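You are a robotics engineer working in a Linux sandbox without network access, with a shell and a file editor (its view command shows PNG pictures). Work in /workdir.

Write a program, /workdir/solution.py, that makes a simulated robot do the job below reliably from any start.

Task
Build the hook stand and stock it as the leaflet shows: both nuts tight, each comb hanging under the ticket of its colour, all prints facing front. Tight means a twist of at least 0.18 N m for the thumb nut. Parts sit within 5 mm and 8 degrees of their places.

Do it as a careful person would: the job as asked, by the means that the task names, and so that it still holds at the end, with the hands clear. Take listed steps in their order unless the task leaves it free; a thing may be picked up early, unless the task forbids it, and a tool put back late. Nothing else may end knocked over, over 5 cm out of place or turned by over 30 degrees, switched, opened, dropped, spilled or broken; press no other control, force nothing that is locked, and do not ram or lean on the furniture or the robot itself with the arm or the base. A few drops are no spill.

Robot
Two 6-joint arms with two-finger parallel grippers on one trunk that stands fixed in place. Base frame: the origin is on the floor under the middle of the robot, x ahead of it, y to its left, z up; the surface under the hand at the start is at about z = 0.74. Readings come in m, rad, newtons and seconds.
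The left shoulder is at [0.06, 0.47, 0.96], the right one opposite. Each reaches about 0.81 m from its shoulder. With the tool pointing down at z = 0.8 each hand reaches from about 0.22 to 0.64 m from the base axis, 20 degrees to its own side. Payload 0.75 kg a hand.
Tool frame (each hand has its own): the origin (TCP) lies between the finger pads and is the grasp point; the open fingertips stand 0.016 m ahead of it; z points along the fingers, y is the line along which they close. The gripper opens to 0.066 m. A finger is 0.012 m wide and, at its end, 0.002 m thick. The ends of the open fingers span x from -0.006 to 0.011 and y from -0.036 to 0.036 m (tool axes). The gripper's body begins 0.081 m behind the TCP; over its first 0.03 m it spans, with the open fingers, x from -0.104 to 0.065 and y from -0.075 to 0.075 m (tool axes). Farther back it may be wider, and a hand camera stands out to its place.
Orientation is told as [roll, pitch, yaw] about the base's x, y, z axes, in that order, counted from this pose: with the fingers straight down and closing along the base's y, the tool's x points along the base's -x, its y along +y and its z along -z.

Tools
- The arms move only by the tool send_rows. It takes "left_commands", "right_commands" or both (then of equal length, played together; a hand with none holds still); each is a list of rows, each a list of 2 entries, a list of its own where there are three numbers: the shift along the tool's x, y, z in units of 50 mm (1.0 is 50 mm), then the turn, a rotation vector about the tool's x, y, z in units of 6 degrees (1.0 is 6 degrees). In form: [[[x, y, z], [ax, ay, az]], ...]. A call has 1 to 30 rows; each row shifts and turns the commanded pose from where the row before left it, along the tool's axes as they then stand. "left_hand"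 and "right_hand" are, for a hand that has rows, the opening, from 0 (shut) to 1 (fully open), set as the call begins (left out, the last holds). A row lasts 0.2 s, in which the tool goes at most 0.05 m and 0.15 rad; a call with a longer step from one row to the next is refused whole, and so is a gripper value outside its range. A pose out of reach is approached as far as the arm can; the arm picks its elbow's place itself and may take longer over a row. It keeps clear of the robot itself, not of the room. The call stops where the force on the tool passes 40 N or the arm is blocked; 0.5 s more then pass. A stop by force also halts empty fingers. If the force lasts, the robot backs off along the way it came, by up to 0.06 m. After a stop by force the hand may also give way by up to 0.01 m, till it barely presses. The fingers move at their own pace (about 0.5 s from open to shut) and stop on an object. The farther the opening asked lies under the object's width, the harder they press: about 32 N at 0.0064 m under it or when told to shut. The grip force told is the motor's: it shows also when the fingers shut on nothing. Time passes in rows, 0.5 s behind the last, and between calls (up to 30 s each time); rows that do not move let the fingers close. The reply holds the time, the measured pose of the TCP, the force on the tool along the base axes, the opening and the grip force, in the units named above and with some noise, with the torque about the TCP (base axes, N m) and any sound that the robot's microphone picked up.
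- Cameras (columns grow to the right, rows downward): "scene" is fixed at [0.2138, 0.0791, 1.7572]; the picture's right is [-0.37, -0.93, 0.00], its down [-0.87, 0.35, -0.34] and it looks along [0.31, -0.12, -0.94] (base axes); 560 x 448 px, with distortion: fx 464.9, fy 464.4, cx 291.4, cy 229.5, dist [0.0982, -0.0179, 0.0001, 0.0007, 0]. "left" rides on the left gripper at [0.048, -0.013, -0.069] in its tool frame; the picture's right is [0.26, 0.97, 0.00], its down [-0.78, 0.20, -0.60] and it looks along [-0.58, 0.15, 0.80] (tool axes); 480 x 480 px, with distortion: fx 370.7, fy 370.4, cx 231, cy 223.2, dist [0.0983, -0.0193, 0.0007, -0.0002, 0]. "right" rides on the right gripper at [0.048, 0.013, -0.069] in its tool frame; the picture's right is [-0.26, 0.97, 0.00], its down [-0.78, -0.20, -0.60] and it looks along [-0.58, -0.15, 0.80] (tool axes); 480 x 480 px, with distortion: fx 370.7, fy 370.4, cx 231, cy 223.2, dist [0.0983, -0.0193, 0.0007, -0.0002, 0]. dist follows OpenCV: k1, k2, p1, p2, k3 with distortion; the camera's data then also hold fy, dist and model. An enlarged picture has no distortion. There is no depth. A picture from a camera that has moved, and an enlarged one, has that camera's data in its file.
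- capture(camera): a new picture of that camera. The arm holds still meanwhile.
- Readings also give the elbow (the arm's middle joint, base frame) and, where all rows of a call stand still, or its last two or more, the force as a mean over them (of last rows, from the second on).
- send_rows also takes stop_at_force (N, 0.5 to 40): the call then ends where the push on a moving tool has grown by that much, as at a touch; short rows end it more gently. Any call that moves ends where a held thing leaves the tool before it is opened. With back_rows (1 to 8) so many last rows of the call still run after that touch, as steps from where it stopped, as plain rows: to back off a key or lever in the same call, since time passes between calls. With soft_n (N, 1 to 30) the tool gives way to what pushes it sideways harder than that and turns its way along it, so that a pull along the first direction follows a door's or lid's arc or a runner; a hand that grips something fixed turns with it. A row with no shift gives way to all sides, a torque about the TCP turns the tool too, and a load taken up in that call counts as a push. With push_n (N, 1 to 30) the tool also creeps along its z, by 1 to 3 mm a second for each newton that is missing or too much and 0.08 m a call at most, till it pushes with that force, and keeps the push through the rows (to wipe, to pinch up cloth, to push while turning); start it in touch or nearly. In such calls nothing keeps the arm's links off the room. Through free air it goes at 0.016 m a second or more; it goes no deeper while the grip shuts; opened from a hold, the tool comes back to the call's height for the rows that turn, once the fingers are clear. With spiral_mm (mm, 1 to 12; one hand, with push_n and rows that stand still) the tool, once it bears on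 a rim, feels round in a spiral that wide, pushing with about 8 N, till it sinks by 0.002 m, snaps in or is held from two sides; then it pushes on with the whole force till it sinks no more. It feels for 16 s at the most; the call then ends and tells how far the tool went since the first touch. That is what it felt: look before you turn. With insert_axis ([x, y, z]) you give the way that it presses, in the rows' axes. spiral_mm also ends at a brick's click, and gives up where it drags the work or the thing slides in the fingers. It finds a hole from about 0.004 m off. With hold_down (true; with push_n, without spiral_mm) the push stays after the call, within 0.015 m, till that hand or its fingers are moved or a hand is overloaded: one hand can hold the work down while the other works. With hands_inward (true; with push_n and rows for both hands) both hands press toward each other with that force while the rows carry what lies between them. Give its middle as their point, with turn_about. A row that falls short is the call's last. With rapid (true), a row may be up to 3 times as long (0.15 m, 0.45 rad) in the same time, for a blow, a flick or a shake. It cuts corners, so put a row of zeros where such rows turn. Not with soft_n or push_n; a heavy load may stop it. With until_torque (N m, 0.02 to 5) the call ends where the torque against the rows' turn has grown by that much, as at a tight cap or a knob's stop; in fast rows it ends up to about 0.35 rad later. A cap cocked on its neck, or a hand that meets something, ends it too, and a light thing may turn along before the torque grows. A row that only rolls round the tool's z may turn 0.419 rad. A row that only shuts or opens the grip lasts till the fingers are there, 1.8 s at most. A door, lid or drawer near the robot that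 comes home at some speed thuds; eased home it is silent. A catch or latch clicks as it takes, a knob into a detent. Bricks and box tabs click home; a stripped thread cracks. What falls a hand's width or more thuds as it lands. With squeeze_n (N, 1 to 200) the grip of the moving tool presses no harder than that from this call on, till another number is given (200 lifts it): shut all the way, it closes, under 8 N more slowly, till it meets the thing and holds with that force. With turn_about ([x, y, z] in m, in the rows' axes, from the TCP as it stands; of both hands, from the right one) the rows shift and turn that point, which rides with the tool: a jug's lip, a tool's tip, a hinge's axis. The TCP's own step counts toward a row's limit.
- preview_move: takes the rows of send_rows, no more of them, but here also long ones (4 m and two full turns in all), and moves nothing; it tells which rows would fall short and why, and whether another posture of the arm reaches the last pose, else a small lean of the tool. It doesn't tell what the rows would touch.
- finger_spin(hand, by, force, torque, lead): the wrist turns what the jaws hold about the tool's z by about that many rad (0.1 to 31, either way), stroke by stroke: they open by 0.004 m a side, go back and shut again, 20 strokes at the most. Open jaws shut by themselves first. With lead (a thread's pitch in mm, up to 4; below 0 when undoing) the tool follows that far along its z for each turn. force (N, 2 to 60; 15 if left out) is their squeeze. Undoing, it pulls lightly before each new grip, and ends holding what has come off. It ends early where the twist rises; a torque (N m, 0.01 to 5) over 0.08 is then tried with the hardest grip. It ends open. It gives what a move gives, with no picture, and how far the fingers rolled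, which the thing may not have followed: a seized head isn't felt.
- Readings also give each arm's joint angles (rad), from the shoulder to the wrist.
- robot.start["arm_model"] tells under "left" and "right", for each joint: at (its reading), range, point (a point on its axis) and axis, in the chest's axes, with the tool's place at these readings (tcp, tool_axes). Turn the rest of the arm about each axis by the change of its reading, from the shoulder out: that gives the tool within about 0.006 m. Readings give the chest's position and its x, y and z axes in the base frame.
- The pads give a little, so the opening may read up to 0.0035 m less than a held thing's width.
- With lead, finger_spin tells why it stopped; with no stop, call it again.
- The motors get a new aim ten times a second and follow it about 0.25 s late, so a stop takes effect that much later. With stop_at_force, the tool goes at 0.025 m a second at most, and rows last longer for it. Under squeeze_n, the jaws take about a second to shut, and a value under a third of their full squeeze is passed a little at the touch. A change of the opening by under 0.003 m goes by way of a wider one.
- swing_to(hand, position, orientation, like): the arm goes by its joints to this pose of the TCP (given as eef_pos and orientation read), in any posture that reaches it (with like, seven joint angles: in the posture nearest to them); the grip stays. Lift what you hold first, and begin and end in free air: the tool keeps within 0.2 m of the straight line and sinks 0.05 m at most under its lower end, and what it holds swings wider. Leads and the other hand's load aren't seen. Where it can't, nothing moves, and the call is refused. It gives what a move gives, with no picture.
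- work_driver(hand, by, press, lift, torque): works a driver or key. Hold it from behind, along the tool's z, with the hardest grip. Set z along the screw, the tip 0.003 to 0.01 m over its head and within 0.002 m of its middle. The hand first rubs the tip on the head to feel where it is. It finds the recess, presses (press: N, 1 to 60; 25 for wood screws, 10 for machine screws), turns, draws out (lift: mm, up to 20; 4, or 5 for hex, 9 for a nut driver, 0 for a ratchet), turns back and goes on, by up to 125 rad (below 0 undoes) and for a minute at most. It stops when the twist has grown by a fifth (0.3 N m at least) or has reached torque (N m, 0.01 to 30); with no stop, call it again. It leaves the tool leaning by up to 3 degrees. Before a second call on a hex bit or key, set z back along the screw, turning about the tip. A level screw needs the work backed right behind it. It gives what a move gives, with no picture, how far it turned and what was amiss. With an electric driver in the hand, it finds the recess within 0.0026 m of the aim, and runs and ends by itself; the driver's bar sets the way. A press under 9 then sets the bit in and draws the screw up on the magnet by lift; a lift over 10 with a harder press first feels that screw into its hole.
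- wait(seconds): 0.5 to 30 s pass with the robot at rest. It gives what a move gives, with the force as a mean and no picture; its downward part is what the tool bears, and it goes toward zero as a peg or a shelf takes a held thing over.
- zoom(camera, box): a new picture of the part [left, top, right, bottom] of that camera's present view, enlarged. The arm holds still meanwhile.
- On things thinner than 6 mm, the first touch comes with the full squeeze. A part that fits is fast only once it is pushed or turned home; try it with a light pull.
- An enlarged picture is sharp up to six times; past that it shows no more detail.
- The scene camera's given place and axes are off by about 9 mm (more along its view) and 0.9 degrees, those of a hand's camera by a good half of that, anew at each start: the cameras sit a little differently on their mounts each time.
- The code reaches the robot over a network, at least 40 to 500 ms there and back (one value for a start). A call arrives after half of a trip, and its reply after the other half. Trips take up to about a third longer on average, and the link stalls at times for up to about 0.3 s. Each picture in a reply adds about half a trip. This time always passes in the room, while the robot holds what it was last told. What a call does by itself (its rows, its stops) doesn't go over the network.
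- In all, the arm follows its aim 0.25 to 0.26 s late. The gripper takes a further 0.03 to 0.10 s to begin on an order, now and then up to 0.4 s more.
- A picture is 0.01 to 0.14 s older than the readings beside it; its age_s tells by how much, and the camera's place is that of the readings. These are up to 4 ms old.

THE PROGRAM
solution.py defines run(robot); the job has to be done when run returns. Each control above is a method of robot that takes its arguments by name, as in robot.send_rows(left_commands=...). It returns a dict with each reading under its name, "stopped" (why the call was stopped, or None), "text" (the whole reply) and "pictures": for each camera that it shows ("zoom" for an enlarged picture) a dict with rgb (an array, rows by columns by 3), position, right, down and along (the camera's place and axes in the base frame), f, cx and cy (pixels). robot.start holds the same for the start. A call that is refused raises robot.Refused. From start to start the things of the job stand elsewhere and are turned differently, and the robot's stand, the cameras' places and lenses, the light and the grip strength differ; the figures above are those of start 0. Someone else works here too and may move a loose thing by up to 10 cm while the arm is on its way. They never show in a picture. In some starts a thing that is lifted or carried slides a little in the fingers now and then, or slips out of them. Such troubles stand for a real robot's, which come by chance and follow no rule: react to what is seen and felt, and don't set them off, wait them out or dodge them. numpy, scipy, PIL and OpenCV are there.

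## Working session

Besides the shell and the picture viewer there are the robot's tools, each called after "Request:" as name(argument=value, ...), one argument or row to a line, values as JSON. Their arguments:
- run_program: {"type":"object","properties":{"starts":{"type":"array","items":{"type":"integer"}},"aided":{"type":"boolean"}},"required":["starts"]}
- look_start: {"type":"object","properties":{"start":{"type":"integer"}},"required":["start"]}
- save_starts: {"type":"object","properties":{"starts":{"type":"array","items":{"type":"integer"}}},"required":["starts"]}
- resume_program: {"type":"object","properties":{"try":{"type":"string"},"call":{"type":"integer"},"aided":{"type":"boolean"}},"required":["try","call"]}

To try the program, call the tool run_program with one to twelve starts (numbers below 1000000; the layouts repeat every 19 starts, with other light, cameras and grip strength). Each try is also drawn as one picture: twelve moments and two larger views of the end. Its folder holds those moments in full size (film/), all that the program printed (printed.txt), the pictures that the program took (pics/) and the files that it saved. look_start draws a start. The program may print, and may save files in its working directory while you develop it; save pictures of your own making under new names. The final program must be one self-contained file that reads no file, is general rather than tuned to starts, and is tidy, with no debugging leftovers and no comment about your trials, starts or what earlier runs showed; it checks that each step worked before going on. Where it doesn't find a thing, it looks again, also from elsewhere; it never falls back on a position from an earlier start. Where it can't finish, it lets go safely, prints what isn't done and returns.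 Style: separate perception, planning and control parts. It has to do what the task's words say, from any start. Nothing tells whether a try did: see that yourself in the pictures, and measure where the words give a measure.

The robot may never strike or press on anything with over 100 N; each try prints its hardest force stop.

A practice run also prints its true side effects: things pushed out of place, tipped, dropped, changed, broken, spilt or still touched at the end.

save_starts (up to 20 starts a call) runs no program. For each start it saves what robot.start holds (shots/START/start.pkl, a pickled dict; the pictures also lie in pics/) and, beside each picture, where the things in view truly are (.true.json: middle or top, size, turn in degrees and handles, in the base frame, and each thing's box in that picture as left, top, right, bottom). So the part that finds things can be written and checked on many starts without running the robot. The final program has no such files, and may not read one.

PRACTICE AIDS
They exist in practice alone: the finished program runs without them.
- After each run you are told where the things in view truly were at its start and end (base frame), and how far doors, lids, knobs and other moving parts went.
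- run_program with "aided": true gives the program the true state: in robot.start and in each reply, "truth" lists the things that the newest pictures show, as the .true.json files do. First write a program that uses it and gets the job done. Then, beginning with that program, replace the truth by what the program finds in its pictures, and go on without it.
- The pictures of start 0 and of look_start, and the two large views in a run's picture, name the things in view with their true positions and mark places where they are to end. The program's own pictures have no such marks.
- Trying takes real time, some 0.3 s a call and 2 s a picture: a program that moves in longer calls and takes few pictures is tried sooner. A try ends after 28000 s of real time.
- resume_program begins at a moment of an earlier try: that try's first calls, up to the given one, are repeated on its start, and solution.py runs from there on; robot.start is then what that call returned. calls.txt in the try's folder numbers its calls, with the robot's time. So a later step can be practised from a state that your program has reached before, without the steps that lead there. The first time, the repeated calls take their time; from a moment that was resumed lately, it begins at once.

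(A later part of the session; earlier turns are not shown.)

View /workdir/runs/027_start0/film.png

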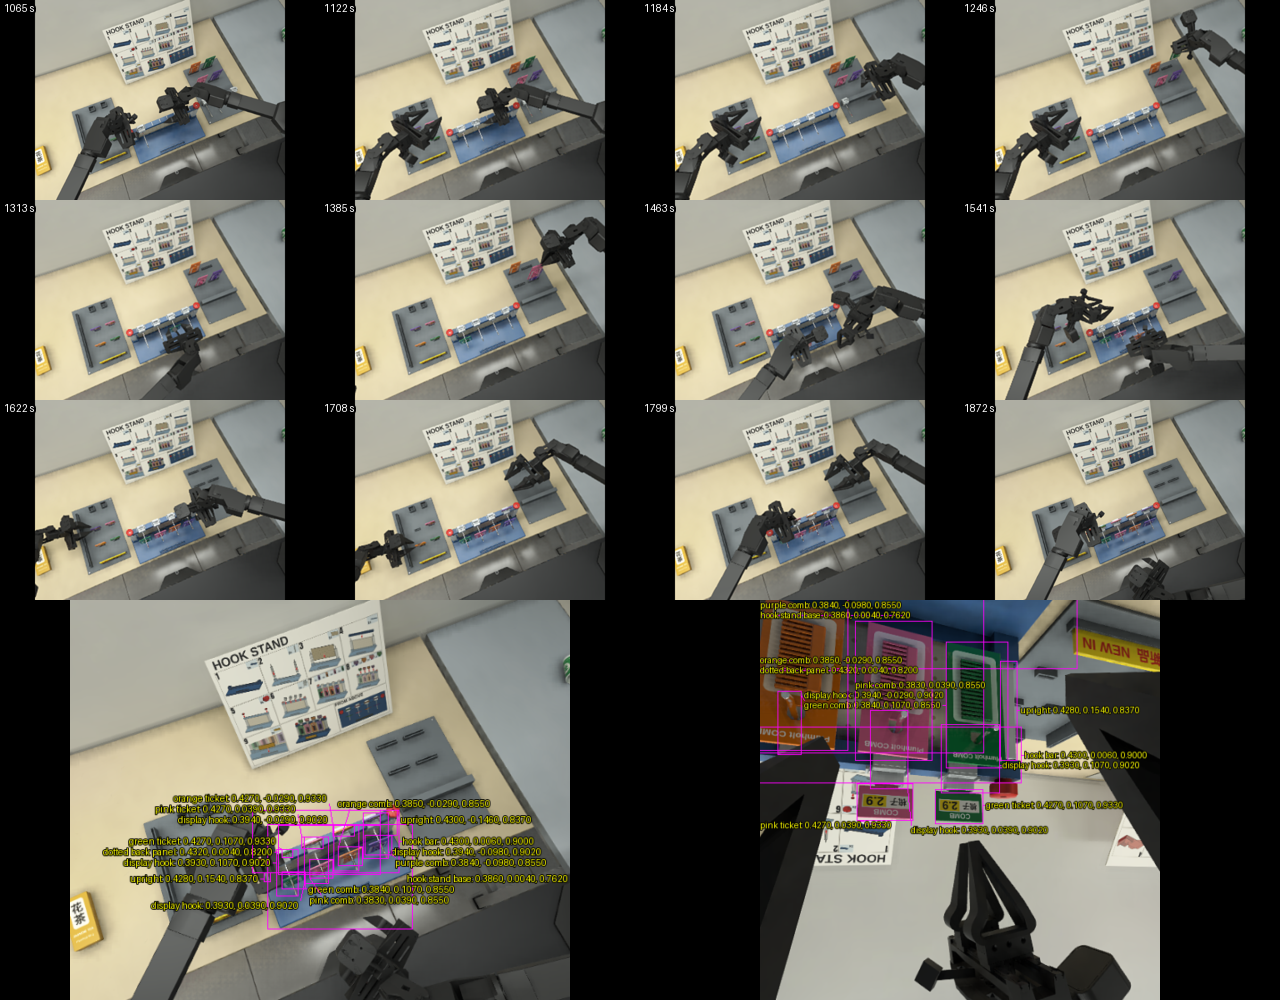

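```bash
cd /workdir && ls && wc -l src/*.py dev/*.py && cat src/a_geometry.py src/b_parts.py
```

```text
build.sh
dev
exp
mk.sh
pics
runs
shots
solution.py
src
src_old
start0
   266 src/a_geometry.py
   364 src/b_parts.py
   446 src/c_vision.py
   240 src/d_eyes.py
   466 src/e_plan.py
   289 src/f_arm.py
   322 src/g_skills.py
   213 src/h_job.py
    23 dev/an4.py
     9 dev/an4b.py
    28 dev/base0.py
     9 dev/big.py
     6 dev/cmp.py
    15 dev/common.py
    17 dev/grip1.py
    68 dev/grip2.py
   211 dev/hooks.py
    25 dev/kin0.py
    35 dev/lib0.py
    16 dev/look.py
    42 dev/measure.py
    54 dev/measure2.py
    23 dev/measure3.py
    42 dev/pparts.py
    18 dev/room.py
    15 dev/sheet.py
     4 dev/sub.py
     5 dev/t1.py
     8 dev/t_ev.py
    16 dev/t_looks.py
    14 dev/t_plan.py
    14 dev/t_search.py
    27 dev/t_slide.py
     7 dev/t_survey.py
  3357 total
"""Builds the hook stand and stocks it, with two arms and three cameras.

The kit's shapes are known; where they are is measured by fitting their edges to pictures. One hand carries a
part while the other hand's camera watches it go in. The parts of this file: geometry, the kit, perception,
planning, control, and the job.
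"""
import copy
import heapq
import itertools
from collections import namedtuple

import cv2
import numpy as np
from scipy.spatial import ConvexHull

MM = 0.001
DEG = np.pi / 180
UP = np.array([0.0, 0.0, 1.0])


class Trouble(Exception):
    """A step did not work; the message tells how."""


# ======================================================================================
# Geometry: poses are 4 x 4 matrices, twists are (shift, rotation vector)
# ======================================================================================

def rot(vector):
    return cv2.Rodrigues(np.asarray(vector, float))[0]


def about_y(angle):
    cosine, sine = np.cos(angle), np.sin(angle)
    return np.array([[cosine, 0, sine], [0, 1, 0], [-sine, 0, cosine]])


def about_z(angle):
    cosine, sine = np.cos(angle), np.sin(angle)
    return np.array([[cosine, -sine, 0], [sine, cosine, 0], [0, 0, 1]])


def rotvec(matrix):
    """Rotation vector of a rotation matrix, exact also for very small turns."""
    skew = np.array([matrix[2, 1] - matrix[1, 2], matrix[0, 2] - matrix[2, 0], matrix[1, 0] - matrix[0, 1]]) / 2
    sine, cosine = np.linalg.norm(skew), (np.trace(matrix) - 1) / 2
    if cosine < -0.99:
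        return cv2.Rodrigues(np.ascontiguousarray(matrix))[0].ravel()
    return skew * (np.arctan2(sine, cosine) / sine if sine > 1e-9 else 1.0)


def pose(position=(0, 0, 0), rotation=None):
    result = np.eye(4)
    result[:3, 3] = position
    if rotation is not None:
        result[:3, :3] = rotation
    return result


def at(x=0.0, y=0.0, z=0.0, yaw=0.0):
    """Pose from millimetres and degrees."""
    return pose(np.array([x, y, z]) * MM, about_z(yaw * DEG))


def inv(T):
    return pose(-T[:3, :3].T @ T[:3, 3], T[:3, :3].T)


def trued(T):
    """A pose freed of the rounding errors that pile up in its axes."""
    left, _, right = np.linalg.svd(T[:3, :3])
    return pose(T[:3, 3], left @ right)


def apply(T, points):
    return np.asarray(points) @ T[:3, :3].T + T[:3, 3]


def shifted(T, shift):
    return pose(T[:3, 3] + shift, T[:3, :3])


def twisted(T, twist):
    """T shifted, and turned about its own origin, along the axes of its parent."""
    return pose(T[:3, 3] + twist[:3], rot(twist[3:]) @ T[:3, :3])


def twist_between(start, end):
    return np.concatenate([end[:3, 3] - start[:3, 3], rotvec(end[:3, :3] @ start[:3, :3].T)])


def gap_between(start, end):
    """Distance and angle between two poses."""
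    twist = twist_between(start, end)
    return np.linalg.norm(twist[:3]), np.linalg.norm(twist[3:])


def yaw_of(T):
    return np.arctan2(T[1, 0] - T[0, 1], T[0, 0] + T[1, 1])


def tilt_of(T):
    return np.arccos(np.clip(T[2, 2], -1, 1))


def wrap(angle):
    return (angle + np.pi) % (2 * np.pi) - np.pi


def unit(vector):
    vector = np.asarray(vector, float)
    return vector / np.maximum(np.linalg.norm(vector, axis=-1, keepdims=True), 1e-12)


def cross(a, b):
    return a[..., [1, 2, 0]] * b[..., [2, 0, 1]] - a[..., [2, 0, 1]] * b[..., [1, 2, 0]]


class Solid:
    """A convex piece of a thing, from its corners in millimetres; edges blunter than smooth show only as outline."""

    def __init__(self, corners, colour, smooth=0.0, edges=True, hollow=None):
        self.corners = np.asarray(corners, float) * MM
        self.colour, self.smooth, self.has_edges, self.hollow = colour, smooth, edges, hollow

    def faces_and_edges(self):
        hull = ConvexHull(self.corners)
        planes, face_of = [], []
        for equation in hull.equations:
            same = [i for i, plane in enumerate(planes) if np.abs(plane - equation).max() < 1e-6]
            face_of.append(same[0] if same else len(planes))
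            if not same:
                planes.append(equation)
        edges = []
        for i, (triangle, neighbours) in enumerate(zip(hull.simplices, hull.neighbors)):
            for k, j in enumerate(neighbours):
                if j > i and face_of[i] != face_of[j]:
                    edges.append((triangle[(k + 1) % 3], triangle[(k + 2) % 3], face_of[i], face_of[j]))
        return np.array(planes), edges


class Shape:
    """A rigid thing made of convex solids, with the edges that a camera can see on it."""
    FACES = 14

    def __init__(self, solids, rings=()):
        self.solids = solids
        self.corners = np.vstack([solid.corners for solid in solids] + [ring[0] * MM for ring in rings])
        self.planes = np.tile([0.0, 0.0, 0.0, -1.0], (len(solids), self.FACES, 1))
        self.colours = np.zeros((len(solids), self.FACES, 3))
        self.hulls = np.zeros((len(solids), 8, 3))
        self.hull_normals = np.tile(np.eye(3), (len(solids), 3, 1))
        ends, normals, outline, paint = [], [], [], []
        first = 0
        for i, solid in enumerate(solids):
            planes, edges = solid.faces_and_edges()
            self.planes[i, :len(planes)] = planes
            self.colours[i] = solid.colour
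            if len(solid.corners) == 8 and len(planes) == 6:
                self.hulls[i], self.hull_normals[i, 3:] = solid.corners, planes[:, :3]
            else:
                self.hulls[i] = list(itertools.product(*zip(solid.corners.min(0), solid.corners.max(0))))
            if solid.hollow is not None:
                self.colours[i, :len(planes)][planes[:, :3] @ solid.hollow > 0.99] *= 0.55
            for a, b, f, g in edges if solid.has_edges else ():
                ends.append((first + a, first + b))
                normals.append((planes[f, :3], planes[g, :3]))
                outline.append(planes[f, :3] @ planes[g, :3] > np.cos(solid.smooth))
                paint.append(np.zeros(3))
            first += len(solid.corners)
        for corners, normal, inner_colour in rings:
            for k in range(len(corners)):
                ends.append((first + k, first + (k + 1) % len(corners)))
                normals.append((normal, normal))
                outline.append(False)
                paint.append(inner_colour)
            first += len(corners)
        self.ends = np.array(ends, int).reshape(-1, 2)
        self.normals = np.array(normals, float).reshape(-1, 2, 3)
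        self.outline_only = np.array(outline, bool)
        self.paint = np.array(paint, float).reshape(-1, 3)
        self.low, self.high = self.corners.min(0), self.corners.max(0)
        self.middle = (self.low + self.high) / 2
        self.radius = np.linalg.norm(self.high - self.low) / 2
        self.bounds = np.array(list(itertools.product(*zip(self.low, self.high))))
        self.colour = solids[0].colour
        volumes = np.array([ConvexHull(solid.corners).volume for solid in solids])
        self.balance = volumes @ [solid.corners.mean(0) for solid in solids] / volumes.sum()

    def resting_poses(self):
        """The ways in which it can lie on a level surface, with its balance point over the origin."""
        hull, poses = ConvexHull(self.corners), []
        for plane in hull.equations:
            if any(T[2, :3] @ plane[:3] < -0.99 for T in poses):
                continue
            axis = np.cross(plane[:3], -UP + [1e-9, 0, 0])
            rotation = rot(unit(axis) * np.arccos(np.clip(-plane[2], -1, 1)))
            corners = (self.corners - self.balance) @ rotation.T
            feet = cv2.convexHull(np.float32(corners[corners[:, 2] < corners[:, 2].min() + 0.2 * MM, :2] / MM))
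            if cv2.pointPolygonTest(feet, (0, 0), True) > -0.09 * corners[:, 2].min() / MM:
                poses.append(pose(-rotation @ self.balance - UP * corners[:, 2].min(), rotation))
        return poses


def box(x, y, z, colour, **options):
    return Solid(list(itertools.product(x, y, z)), colour, **options)


def span(half, middle=0.0):
    return middle - half, middle + half


def prism(section, axis, extent, colour, **options):
    """A convex section, given in the two other coordinates, drawn out along an axis."""
    return Solid([np.insert(np.array(point, float), axis, end) for point in section for end in extent],
                 colour, **options)


def circle(radius, middle=(0.0, 0.0, 0.0), count=12):
    angles = (np.arange(count) + 0.5) * 2 * np.pi / count
    return np.column_stack([np.cos(angles), np.sin(angles), 0 * angles]) * radius * (1 + 1.6 / count ** 2) + middle


def rod(start, end, radius, colour, **options):
    axis = unit(np.subtract(end, start))
    across = unit(np.cross(axis, [0.0, 1.0, 0.0]))
    ring = circle(radius) @ np.array([across, np.cross(axis, across), axis])
    return Solid(np.vstack([ring + start, ring + end]), colour, smooth=50 * DEG, **options)


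def pocket(middle, half, wall, z, lead, colour, ends=True):
    """Four mitred walls round a rectangular hole whose mouth is chamfered by lead (width, depth)."""
    section = [(0, z[0]), (wall, z[0]), (wall, z[1]), (lead[0], z[1]), (0, z[1] - lead[1])]
    walls = []
    for axis, side in itertools.product((0, 1) if ends else (0,), (-1, 1)):
        corners = []
        for (out, height), end in itertools.product(section, (-1, 1)):
            corner = [0.0, 0.0, height]
            corner[axis] = middle[axis] + side * (half[axis] + out)
            corner[1 - axis] = middle[1 - axis] + end * (half[1 - axis] + out * ends)
            corners.append(corner)
        walls.append(Solid(corners, colour, hollow=-side * np.eye(3)[axis]))
    return walls


class Frame:
    """A place in a tree of poses; with a shape it is a thing that can be seen and hit."""

    def __init__(self, name, local, parent=None, shape=None):
        self.name, self.local, self.parent, self.shape = name, local, parent, shape

    @property
    def world(self):
        return self.local if self.parent is None else self.parent.world @ self.local

    @world.setter
    def world(self, T):
        self.local = trued(T if self.parent is None else inv(self.parent.world) @ T)

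    def chain(self):
        return [self] + (self.parent.chain() if self.parent else [])

    def attach(self, parent):
        T = self.world
        self.parent = parent
        self.world = T


# ======================================================================================
# The kit and the grippers, in millimetres. A part's x points to the stand's back, z up.
# ======================================================================================

TABLE_HEIGHT = 0.74
ROOM_GREY = np.array([150.0, 148.0, 138.0])
BLUE, STEEL, WHITE, WIRE = (62, 108, 160), (200, 203, 200), (195, 198, 194), (210, 208, 200)
HOLDER, MAT, WOOD, BOARD = (78, 80, 80), (100, 106, 108), (205, 190, 150), (250, 228, 180)
YELLOW, RED, BLACK, PAPER = (235, 205, 40), (160, 40, 36), (46, 46, 43), (235, 232, 220)
COLOURS = {"green": (25, 125, 65), "pink": (215, 105, 150), "orange": (225, 120, 45), "purple": (115, 65, 170)}
PALETTE = (BLUE, YELLOW, RED, *COLOURS.values())

PLATE_TOP, SOCKET_TOP, GROOVE_TOP, SLOT_TOP = 14.0, 44.0, 31.6, 23.9
POST_X, POST_Y, SLOT_X = 42.8, 150.0, -61.2
POST_LENGTH, STUD_TOP, BAR_HEIGHT, NUT_HEIGHT, PITCH = 135.0, 166.0, 20.0, 16.3, 1.0
SEATS = dict(zip(COLOURS, (102.0, 34.0, -34.0, -102.0)))
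RIBS = (-120, -84, -52, -16, 16, 52, 84, 120)
HOOK_FLOOR, HOOK_TOP, HOOK_LEG = 2.0, 13.1, 26.9
WIRE_Z, WIRE_BEND, WIRE_TIP = -18.8, -70.0, (-83.5, 0.0, -14.3)
CARD_HEIGHT, HOLE_LOW, HOLE_TOP = 110.0, 81.0, 92.0
COMB_X = -47.3
MAT_TOP, RAIL_X, RAIL_TOP = 6.0, -0.3, 46.1

# Places in the kit's frame, which lies on the table between the two mats.
TABLE_FRONT, TABLE_END, MAT_X, MATS_Y = -165, -500, (-110, 214.2), ((200.3, 405), (-414.7, -210.4))
UPRIGHT_HOLDERS = ((185, 245), (185, 305))
TICKET_HOLDERS = ((-5, 240), (75, 240), (-5, 310), (75, 310))
COMB_HOLDERS = ((179.8, -335), (99.8, -255), (179.8, -255), (99.8, -335))
HOOK_HOLDERS = (-233, -285, -337, -389)
PANEL_HOLDER, SIGN_HOLDER = (50, 380), (-85, 275)


def base_shape():
    plate = Solid([(x * (72.5 - cut), y * (170 - cut), z) for x in (-1, 1) for y in (-1, 1)
                   for cut, z in ((0.6, 2.5), (0, 3.1), (0, PLATE_TOP - 1.2), (1.2, PLATE_TOP))], BLUE)
    solids = [plate, box(span(58), span(155), (0, 2.5), BLACK, edges=False)]
    for y in (POST_Y, -POST_Y):
        solids += pocket((POST_X, y), (10.45, 10.45), 3.8, (PLATE_TOP, SOCKET_TOP), (1.3, 2.4), BLUE)
    solids += pocket((POST_X, 0), (2.05, 135.7), 3.8, (PLATE_TOP, GROOVE_TOP), (1.2, 2.4), BLUE, ends=False)
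    return Shape(solids + pocket((SLOT_X, 0), (2.4, 60.5), 3.9, (PLATE_TOP, SLOT_TOP), (1.4, 2.2), BLUE))


def bar_shape():
    ribs = [prism([(y - 1.5, 20), (y + 1.5, 20), (y + 1.5, 21.2), (y + 0.4, 23), (y - 0.4, 23), (y - 1.5, 21.2)],
                  0, span(9), STEEL) for y in RIBS]
    holes = [(circle(4.4, (0, y, BAR_HEIGHT))[::-1], UP, (30, 45, 60)) for y in (POST_Y, -POST_Y)]
    return Shape([box(span(9.9), span(164), (0, BAR_HEIGHT), BLUE)] + ribs, holes)


def nut_shape():
    angles = (np.arange(8) + 0.5) * np.pi / 4
    grip = prism(np.column_stack([np.cos(angles), np.sin(angles)]) * 14.1, 2, (4.3, NUT_HEIGHT), RED, smooth=np.pi)
    return Shape([grip, rod((0, 0, 0), (0, 0, 4.3), 9, RED)],
                 [(circle(3.2, (0, 0, NUT_HEIGHT), 8)[::-1], UP, (50, 25, 22))])


def hook_shape():
    legs = [prism([(side * 13.4, 0), (side * 10.4, 0), (side * 10.4, 3 - drop), (side * 12.4, -drop),
                   (side * 13.4, -drop)], 1, span(14), WHITE) for side, drop in ((-1, HOOK_LEG), (1, 12))]
    wire = [rod((-13.4, 0, WIRE_Z), (WIRE_BEND, 0, WIRE_Z), 1.9, WIRE), rod((WIRE_BEND, 0, WIRE_Z), WIRE_TIP, 1.9, WIRE)]
    return Shape([box(span(13.4), span(14), (0, HOOK_FLOOR), WHITE)] + legs + wire
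                 + pocket((0, 0), (1.9, 10.4), 3.4, (HOOK_FLOOR, HOOK_TOP), (1.25, 2.15), WHITE))


def comb_shape(colour):
    card, knee = span(1.15), HOLE_TOP - 3
    solids = [box(card, span(26), (0, HOLE_LOW), colour), box(card, span(26), (HOLE_TOP, CARD_HEIGHT), colour),
              box((-5, -1.15), span(15), (12, 71), colour, edges=False)]
< truncated lines 384-396 >
...dle, half, wall, (MAT_TOP, top), (0.01, 0.01), HOLDER)


def left_mat_shape():
    solids = [box(MAT_X, MATS_Y[0], (0, MAT_TOP), MAT)]
    for middle in UPRIGHT_HOLDERS:
        solids += holder(middle, (11.2, 11.2), 2.8, 26)
    for middle in TICKET_HOLDERS:
        solids += holder(middle, (2.2, 11.2), 2.7, 16.1)
    return Shape(solids + holder(SIGN_HOLDER, (2.4, 61), 2.9, 15.8) + holder(PANEL_HOLDER, (132.2, 1.9), 2.8, 32))


def right_mat_shape():
    solids = [box(MAT_X, MATS_Y[1], (0, MAT_TOP), MAT),
              box(span(9.5, RAIL_X), (-406.6, -215.3), (MAT_TOP, RAIL_TOP - 0.6), HOLDER)]
    for middle in COMB_HOLDERS:
        solids += holder(middle, (1.8, 27.2), 2.7, 21.2)
    return Shape(solids)


def finger_shape(side):
    """One finger in the tool's axes, with its tip's inner face at y = 0."""
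    blade = Solid([(x, side * y, 16) for x in (-1.3, 8.7) for y in (-0.1, 1.3)]
                  + [(x, side * y, -28) for x in (-17.2, 17.4) for y in (4.4, 21.1)], BLACK)
    neck = Solid([(x, side * y, -28) for x in (-17.2, 17.4) for y in (4.4, 21.1)]
                 + [(x, side * y, -40) for x in (-22.5, 27) for y in (5.5, 26)], BLACK, edges=False)
    return Shape([blade, neck, box((-26, 27), (side * 5.5, side * 26), (-70, -40), BLACK, edges=False)])


def hand_shape(side):
    plain = {"colour": BLACK, "edges": False}
    return Shape([box((-20, 30), span(76), (-102, -68), **plain), box((-36, 22), span(22), (-135, -80), **plain),
                  box((-108, -36), span(23), (-138, -86), **plain), box(span(33), span(33), (-215, -135), **plain),
                  box((41, 66), span(13, -side * 16), (-94, -69), **plain)])


SHAPES = {
    "base": base_shape(), "bar": bar_shape(), "nut": nut_shape(), "hook": hook_shape(),
    "upright": Shape([box(span(9.95), span(9.95), (0, POST_LENGTH), STEEL),
                      rod((0, 0, POST_LENGTH), (0, 0, STUD_TOP - 1), 2.9, WIRE)]),
    "panel": Shape([box(span(1.5), span(131), (0, 132), BOARD)]),
    "sign": Shape([box(span(2), span(60), (0, 35.8), YELLOW)]),
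    **{f"{name} comb": comb_shape(colour) for name, colour in COLOURS.items()},
    **{f"{name} ticket": ticket_shape(colour) for name, colour in COLOURS.items()},
    "left mat": left_mat_shape(), "right mat": right_mat_shape(),
    "left hand": hand_shape(1), "right hand": hand_shape(-1),
    "first finger": finger_shape(1), "second finger": finger_shape(-1),
    "upper arm": Shape([box((-85, 30), span(35), (-30, 335), BLACK, edges=False)]),
    "forearm": Shape([box(span(30), span(38), (-30, 330), BLACK, edges=False)]),
    "table": Shape([box((TABLE_FRONT, 470), (TABLE_END, 1200), (-30, 0), WOOD, edges=False)]),
    "keep out": Shape([prism([(250, 0), (480, 0), (480, 290), (415, 290)], 1, (-360, 340), PAPER),
                       box((470, 520), span(900), (0, 900), PAPER), box((-200, 470), (535, 900), (0, 110), PAPER),
                       box((-200, 470), (-900, -560), (0, 110), PAPER)]),
    "platform": Shape([box((-300, 180), span(600), (600, 835), BLACK)]),
}

X, Y = np.eye(3)[:2]
PINCH = np.array([3.2, 0.0, 11.0]) * MM

# Where the fingertips can pinch a part: the point, the line along which they close, the width there, and a cost.
Site = namedtuple("Site", "point axis width cost")
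# What the job needs to know of a kind of part: its sites, the points that go in first, how many turns about z
# leave it as it is, and how much it minds being held off its balance.
Kind = namedtuple("Kind", "sites tips turns weight")
KINDS = {
    "base": Kind([Site((POST_X, y, 22), X, 11.7, 0.0) for y in (-115, -60, 0, 60, 115)]
                 + [Site((POST_X, y, 24.5), about_y(lean * DEG) @ X, 15, 1.5) for y in (-115, -60, 60, 115)
                    for lean in (-20, 20)]
                 + [Site((SLOT_X, y, 21), X, 12.6, 0.2) for y in (-45, 0, 45)]
                 + [Site((POST_X, y, z), axis, 28.5, cost) for y in (POST_Y, -POST_Y)
                    for z, axis, cost in ((32, X, 0.0), (40.5, Y, 0.8))],
                 [(0, 170, 0), (0, -170, 0)], 1, 0.0),
    "upright": Kind([Site((0, 0, z), axis, 20, cost) for z, cost in ((122, 0.0), (100, 0.1)) for axis in (X, Y)],
                    [(0, 0, 0)], 4, 1.0),
    "panel": Kind([Site((0, y, 118), X, 3, 0.0) for y in (-50, -25, 0, 25, 50)], [(0, 131, 0), (0, -131, 0)], 1, 1.0),
    "bar": Kind([Site((0, y, 12), X, 19.8, 0.0) for y in (-34, 0, 34)], [(0, POST_Y, 0), (0, -POST_Y, 0)], 2, 1.5),
    "nut": Kind([Site((0, 0, 11.5), X, 27.5, 0.0)], [(0, 0, 0)], 8, 0.0),
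    "hook": Kind([Site((0, 0, -2), X, 26.8, 0.0), Site((0, 0, 9.5), Y, 27.6, 0.1)]
                 + [Site((0, y, -4), X, 26.8, 0.2) for y in (8, -8)], [(0, 14, -12), (0, -14, -12)], 1, 0.1),
    "comb": Kind([Site((0, y, 101), X, 2.3, 0.0) for y in (-15, 15)] + [Site((0, 0, 101), Y, 52, 0.6)],
                 [(0, 0, 86.5)], 1, 0.1),
    "ticket": Kind([Site((0, 0, 31), X, 2.8, 0.0), Site((0, 0, 32), Y, 46, 0.5)], [(0, 10, 0), (0, -10, 0)], 1, 0.0),
    "sign": Kind([Site((0, y, 29), X, 4, 0.0) for y in (-20, 0, 20)], [(0, 60, 0), (0, -60, 0)], 1, 0.2),
}
FLAT = ("panel", "comb", "ticket", "sign")


class Part(Frame):
    """A part of the kit. Its place is None while it is held or lost; it is seated once it was seen to sit well."""
    seated = tight = False

    def __init__(self, name):
        super().__init__(name, np.eye(4), None, SHAPES[name])
        self.colour, _, self.kind = name.rpartition(" ")
        self.tips = np.array(KINDS[self.kind].tips) * MM
        self.turns = [at(yaw=360 * k / KINDS[self.kind].turns) for k in range(KINDS[self.kind].turns)]
        self.place = None
        self.lies = []
        for T in sorted(self.shape.resting_poses(), key=tilt_of):
            if all((T @ turn)[2, :3] @ known[2, :3] < 0.99 for known in self.lies for turn in self.turns):
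                self.lies.append(T)


class Missing(Trouble):
    def __init__(self, part):
        super().__init__(f"the {part.name} is not where it should be")
        self.part = part


class Moved(Trouble):
    """A part was found a little way off, so the move has to be planned anew."""


class Place:
    """Where a part can sit. Its way leads from the seat into free air, in the parent's axes.

    The part is caught as long as it is less than depth along that way; play is its room there, against a slot's.
    """

    def __init__(self, parent, seat, depth=0.0, way=None, colour="", play=1.0):
        self.parent, self.seat, self.depth, self.colour, self.play = parent, seat, depth * MM, colour, play
        self.way = np.array([(0, 0, 0), *(way or [(0, 0, depth + 20)])]) * MM
        self.marks = np.append(0, np.cumsum(np.linalg.norm(np.diff(self.way, axis=0), axis=1)))
        self.length = self.marks[-1]

    def offset(self, distance):
        """The shift from the seat at this distance along the way, in the base's axes."""
        shift = np.array([np.interp(distance, self.marks, axis) for axis in self.way.T])
        return self.parent.world[:3, :3] @ (shift + min(distance, 0) * unit(self.way[1]))

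    def pose(self, distance=0.0):
        return shifted(self.parent.world @ self.seat, self.offset(distance))

    def turned(self, seat):
        """The same place for a part that sits in it like this."""
        place = copy.copy(self)
        place.seat = seat
        return place

    def progress(self, part):
        """How far along the way the part's tips are."""
        tip, distances = part.tips.mean(0), np.arange(-0.01, self.length, 0.25 * MM)
        shift = self.parent.world[:3, :3].T @ (apply(part.world, tip) - apply(self.pose(), tip))
        way = np.column_stack([np.interp(distances, self.marks, axis) for axis in self.way.T])
        way += np.minimum(distances, 0)[:, None] * unit(self.way[1])
        return distances[np.linalg.norm(way - shift, axis=1).argmin()]

    def misfit(self, part):
        """Distance and angle between a part and the seat, in the best of its equal turns."""
        seats = [self.pose() @ turn for turn in part.turns]
        turn, seat = min(((gap_between(seat, part.world)[1], seat) for seat in seats), key=lambda entry: entry[0])
        points = np.vstack([part.tips, part.shape.middle])
        return np.linalg.norm(apply(seat, points) - apply(part.world, points), axis=1).max(), turn

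    def holds(self, part, slack=1.0):
        """Whether a part sits here as it should."""
        shift, turn = self.misfit(part)
        rise = abs(part.world[2, 3] - self.pose()[2, 3])
        fast = part.tight if part.kind == "nut" else turn < 5.5 * DEG * slack
        return bool(fast and shift < 4.2 * MM * slack and rise < 2.5 * MM * slack)


class World:
    """The table with the kit on it, as far as it is known."""
    NAMES = ["base", "upright", "upright", "panel", "bar", "nut", "nut", "hook", "hook", "hook", "hook",
             *(f"{colour} {kind}" for kind in ("comb", "ticket") for colour in COLOURS), "sign"]
    STEPS = ["base", "upright", "panel", "bar", "nut", "hook", "comb", "ticket", "sign"]

    def __init__(self):
        self.table = Frame("table", pose(UP * TABLE_HEIGHT), None, SHAPES["table"])
        self.mats = [Frame(name, np.eye(4), self.table, SHAPES[name]) for name in ("left mat", "right mat")]
        self.bounds = [Frame("keep out", np.eye(4), self.table, SHAPES["keep out"]),
                       Frame("platform", np.eye(4), None, SHAPES["platform"])]
        self.parts = [Part(name) for name in self.NAMES]
        self.base = self.parts[0]

    def of_kind(self, kind):
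        return [part for part in self.parts if part.kind == kind]

    def known(self):
        return [part for part in self.parts if all(link.parent for link in part.chain() if link in self.parts)]

    def things(self):
        """All that has a known place and can be seen."""
        return [self.table] + self.mats + self.known()

    def load(self, carrier):
        return [part for part in self.parts if part.parent is carrier]

    def ground(self, point):
        """The height of the table, mat or base plate under a point."""
        x, y, _ = apply(inv(self.table.world), point) / MM
        height = MAT_TOP * any(MAT_X[0] < x < MAT_X[1] and low < y < high for low, high in MATS_Y)
        if self.base.parent and (np.abs(apply(inv(self.base.world), point)) < self.base.shape.high)[:2].all():
            height = PLATE_TOP
        return TABLE_HEIGHT + height * MM

    def put(self, part, place, T=None):
        part.parent, part.place, part.seated = place.parent, place, False
        part.world = place.pose() if T is None else T

    def lay(self, part, T):
        """Notes that a part lies loose."""
        self.put(part, Place(self.table, inv(self.table.world) @ T))

    @staticmethod
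    def settle(part):
        """A part that is seen within a hair of its seat's height rests on that seat."""
        if part.place and part.place.depth:
            rise = part.local[2, 3] - part.place.seat[2, 3]
            part.local = shifted(part.local, -UP * rise * (abs(rise) < 2 * MM))

    def lose(self, part):
        """Notes that a part's place is unknown; only the base keeps its load."""
        for other in self.load(part) if part is not self.base else ():
            self.lose(other)
        part.parent = part.place = None
        part.seated = part.tight = False

    def holders(self, kind):
        """The places in which parts of this kind come."""
        seats, depth = {
            "upright": ([at(*spot, MAT_TOP) for spot in UPRIGHT_HOLDERS], 20),
            "panel": ([at(*PANEL_HOLDER, MAT_TOP, 90)], 26),
            "hook": ([at(RAIL_X, y, RAIL_TOP) for y in HOOK_HOLDERS], 27),
            "comb": ([at(*spot, MAT_TOP) @ pose(rotation=about_y(-1.5 * DEG)) for spot in COMB_HOLDERS], 15.2),
            "ticket": ([at(*spot, MAT_TOP) for spot in TICKET_HOLDERS], 10.1),
            "sign": ([at(*SIGN_HOLDER, MAT_TOP)], 9.8),
        }.get(kind, ([], 0))
        return [Place(self.table, seat, depth) for seat in seats]

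    def targets(self, kind):
        """The places of this kind on the stand, from left to right; None where what carries them is missing."""
        base = self.base
        if kind in ("upright", "panel", "bar", "sign"):
            return {
                "upright": [Place(base, at(POST_X, y, PLATE_TOP), SOCKET_TOP - PLATE_TOP) for y in (POST_Y, -POST_Y)],
                "panel": [Place(base, at(POST_X, 0, PLATE_TOP), GROOVE_TOP - PLATE_TOP, [(0, 0, 38), (-36, 0, 42)])],
                "bar": [Place(base, at(POST_X, 0, PLATE_TOP + POST_LENGTH), STUD_TOP - POST_LENGTH)],
                "sign": [Place(base, at(SLOT_X, 0, PLATE_TOP), SLOT_TOP - PLATE_TOP)],
            }[kind]
        carrier = {"nut": "upright", "hook": "bar", "comb": "hook", "ticket": "hook"}[kind]
        carriers = [place and self.sitting(place, carrier) for place in self.targets(carrier)]
        if kind == "nut":
            seat, depth = at(0, 0, POST_LENGTH + BAR_HEIGHT), STUD_TOP - POST_LENGTH - BAR_HEIGHT
            return [upright and Place(upright, seat, depth) for upright in carriers]
        if kind == "hook":
            way = [(0, 0, 16), (-2, 0, 24), (-2, 0, 45)]
            return [carriers[0] and Place(carriers[0], at(0, y, BAR_HEIGHT), 12, way) for y in SEATS.values()]
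        if kind == "ticket":
            return [hook and Place(hook, at(0, 0, HOOK_FLOOR), HOOK_TOP - HOOK_FLOOR, colour=colour)
                    for hook, colour in zip(carriers, COLOURS)]
        seat, tip, rise = at(COMB_X, 0, WIRE_Z + 1.9 - HOLE_TOP), WIRE_TIP[0] - COMB_X, WIRE_TIP[2] - WIRE_Z
        way = [(0, 0, 3.4), (WIRE_BEND - COMB_X, 0, 3.4), (tip, 0, 3.4 + rise), (tip - 22, 0, 3.4 + rise)]
        return [hook and Place(hook, seat, 6.5 - tip, way, colour, 2.2) for hook, colour in zip(carriers, COLOURS)]

    def finished(self, base_pose):
        """A world like this one in which the stand is complete."""
        world = World()
        world.table.local = self.table.local
        world.lay(world.base, base_pose)
        for kind in self.STEPS[1:]:
            for part, place in zip(world.of_kind(kind), world.targets(kind)):
                world.put(part, place)
        return world

    def sitting(self, place, kind):
        """The part of this kind that was put into a place, if any."""
        for part in self.of_kind(kind):
            if part.place and part.place.depth and part.parent is place.parent:
                if gap_between(part.place.seat, place.seat)[0] < 10 * MM:
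                    return part
        return None

    def home(self, place, kind):
        """The part that fills a place as it should, if any."""
        part = self.sitting(place, kind)
        return part if part and part.seated and part.colour == place.colour else None

    def vacancies(self, kind):
        """The holders and places on the stand in which no part of this kind sits."""
        return [place for place in self.holders(kind) + self.targets(kind) if place and not self.sitting(place, kind)]
```

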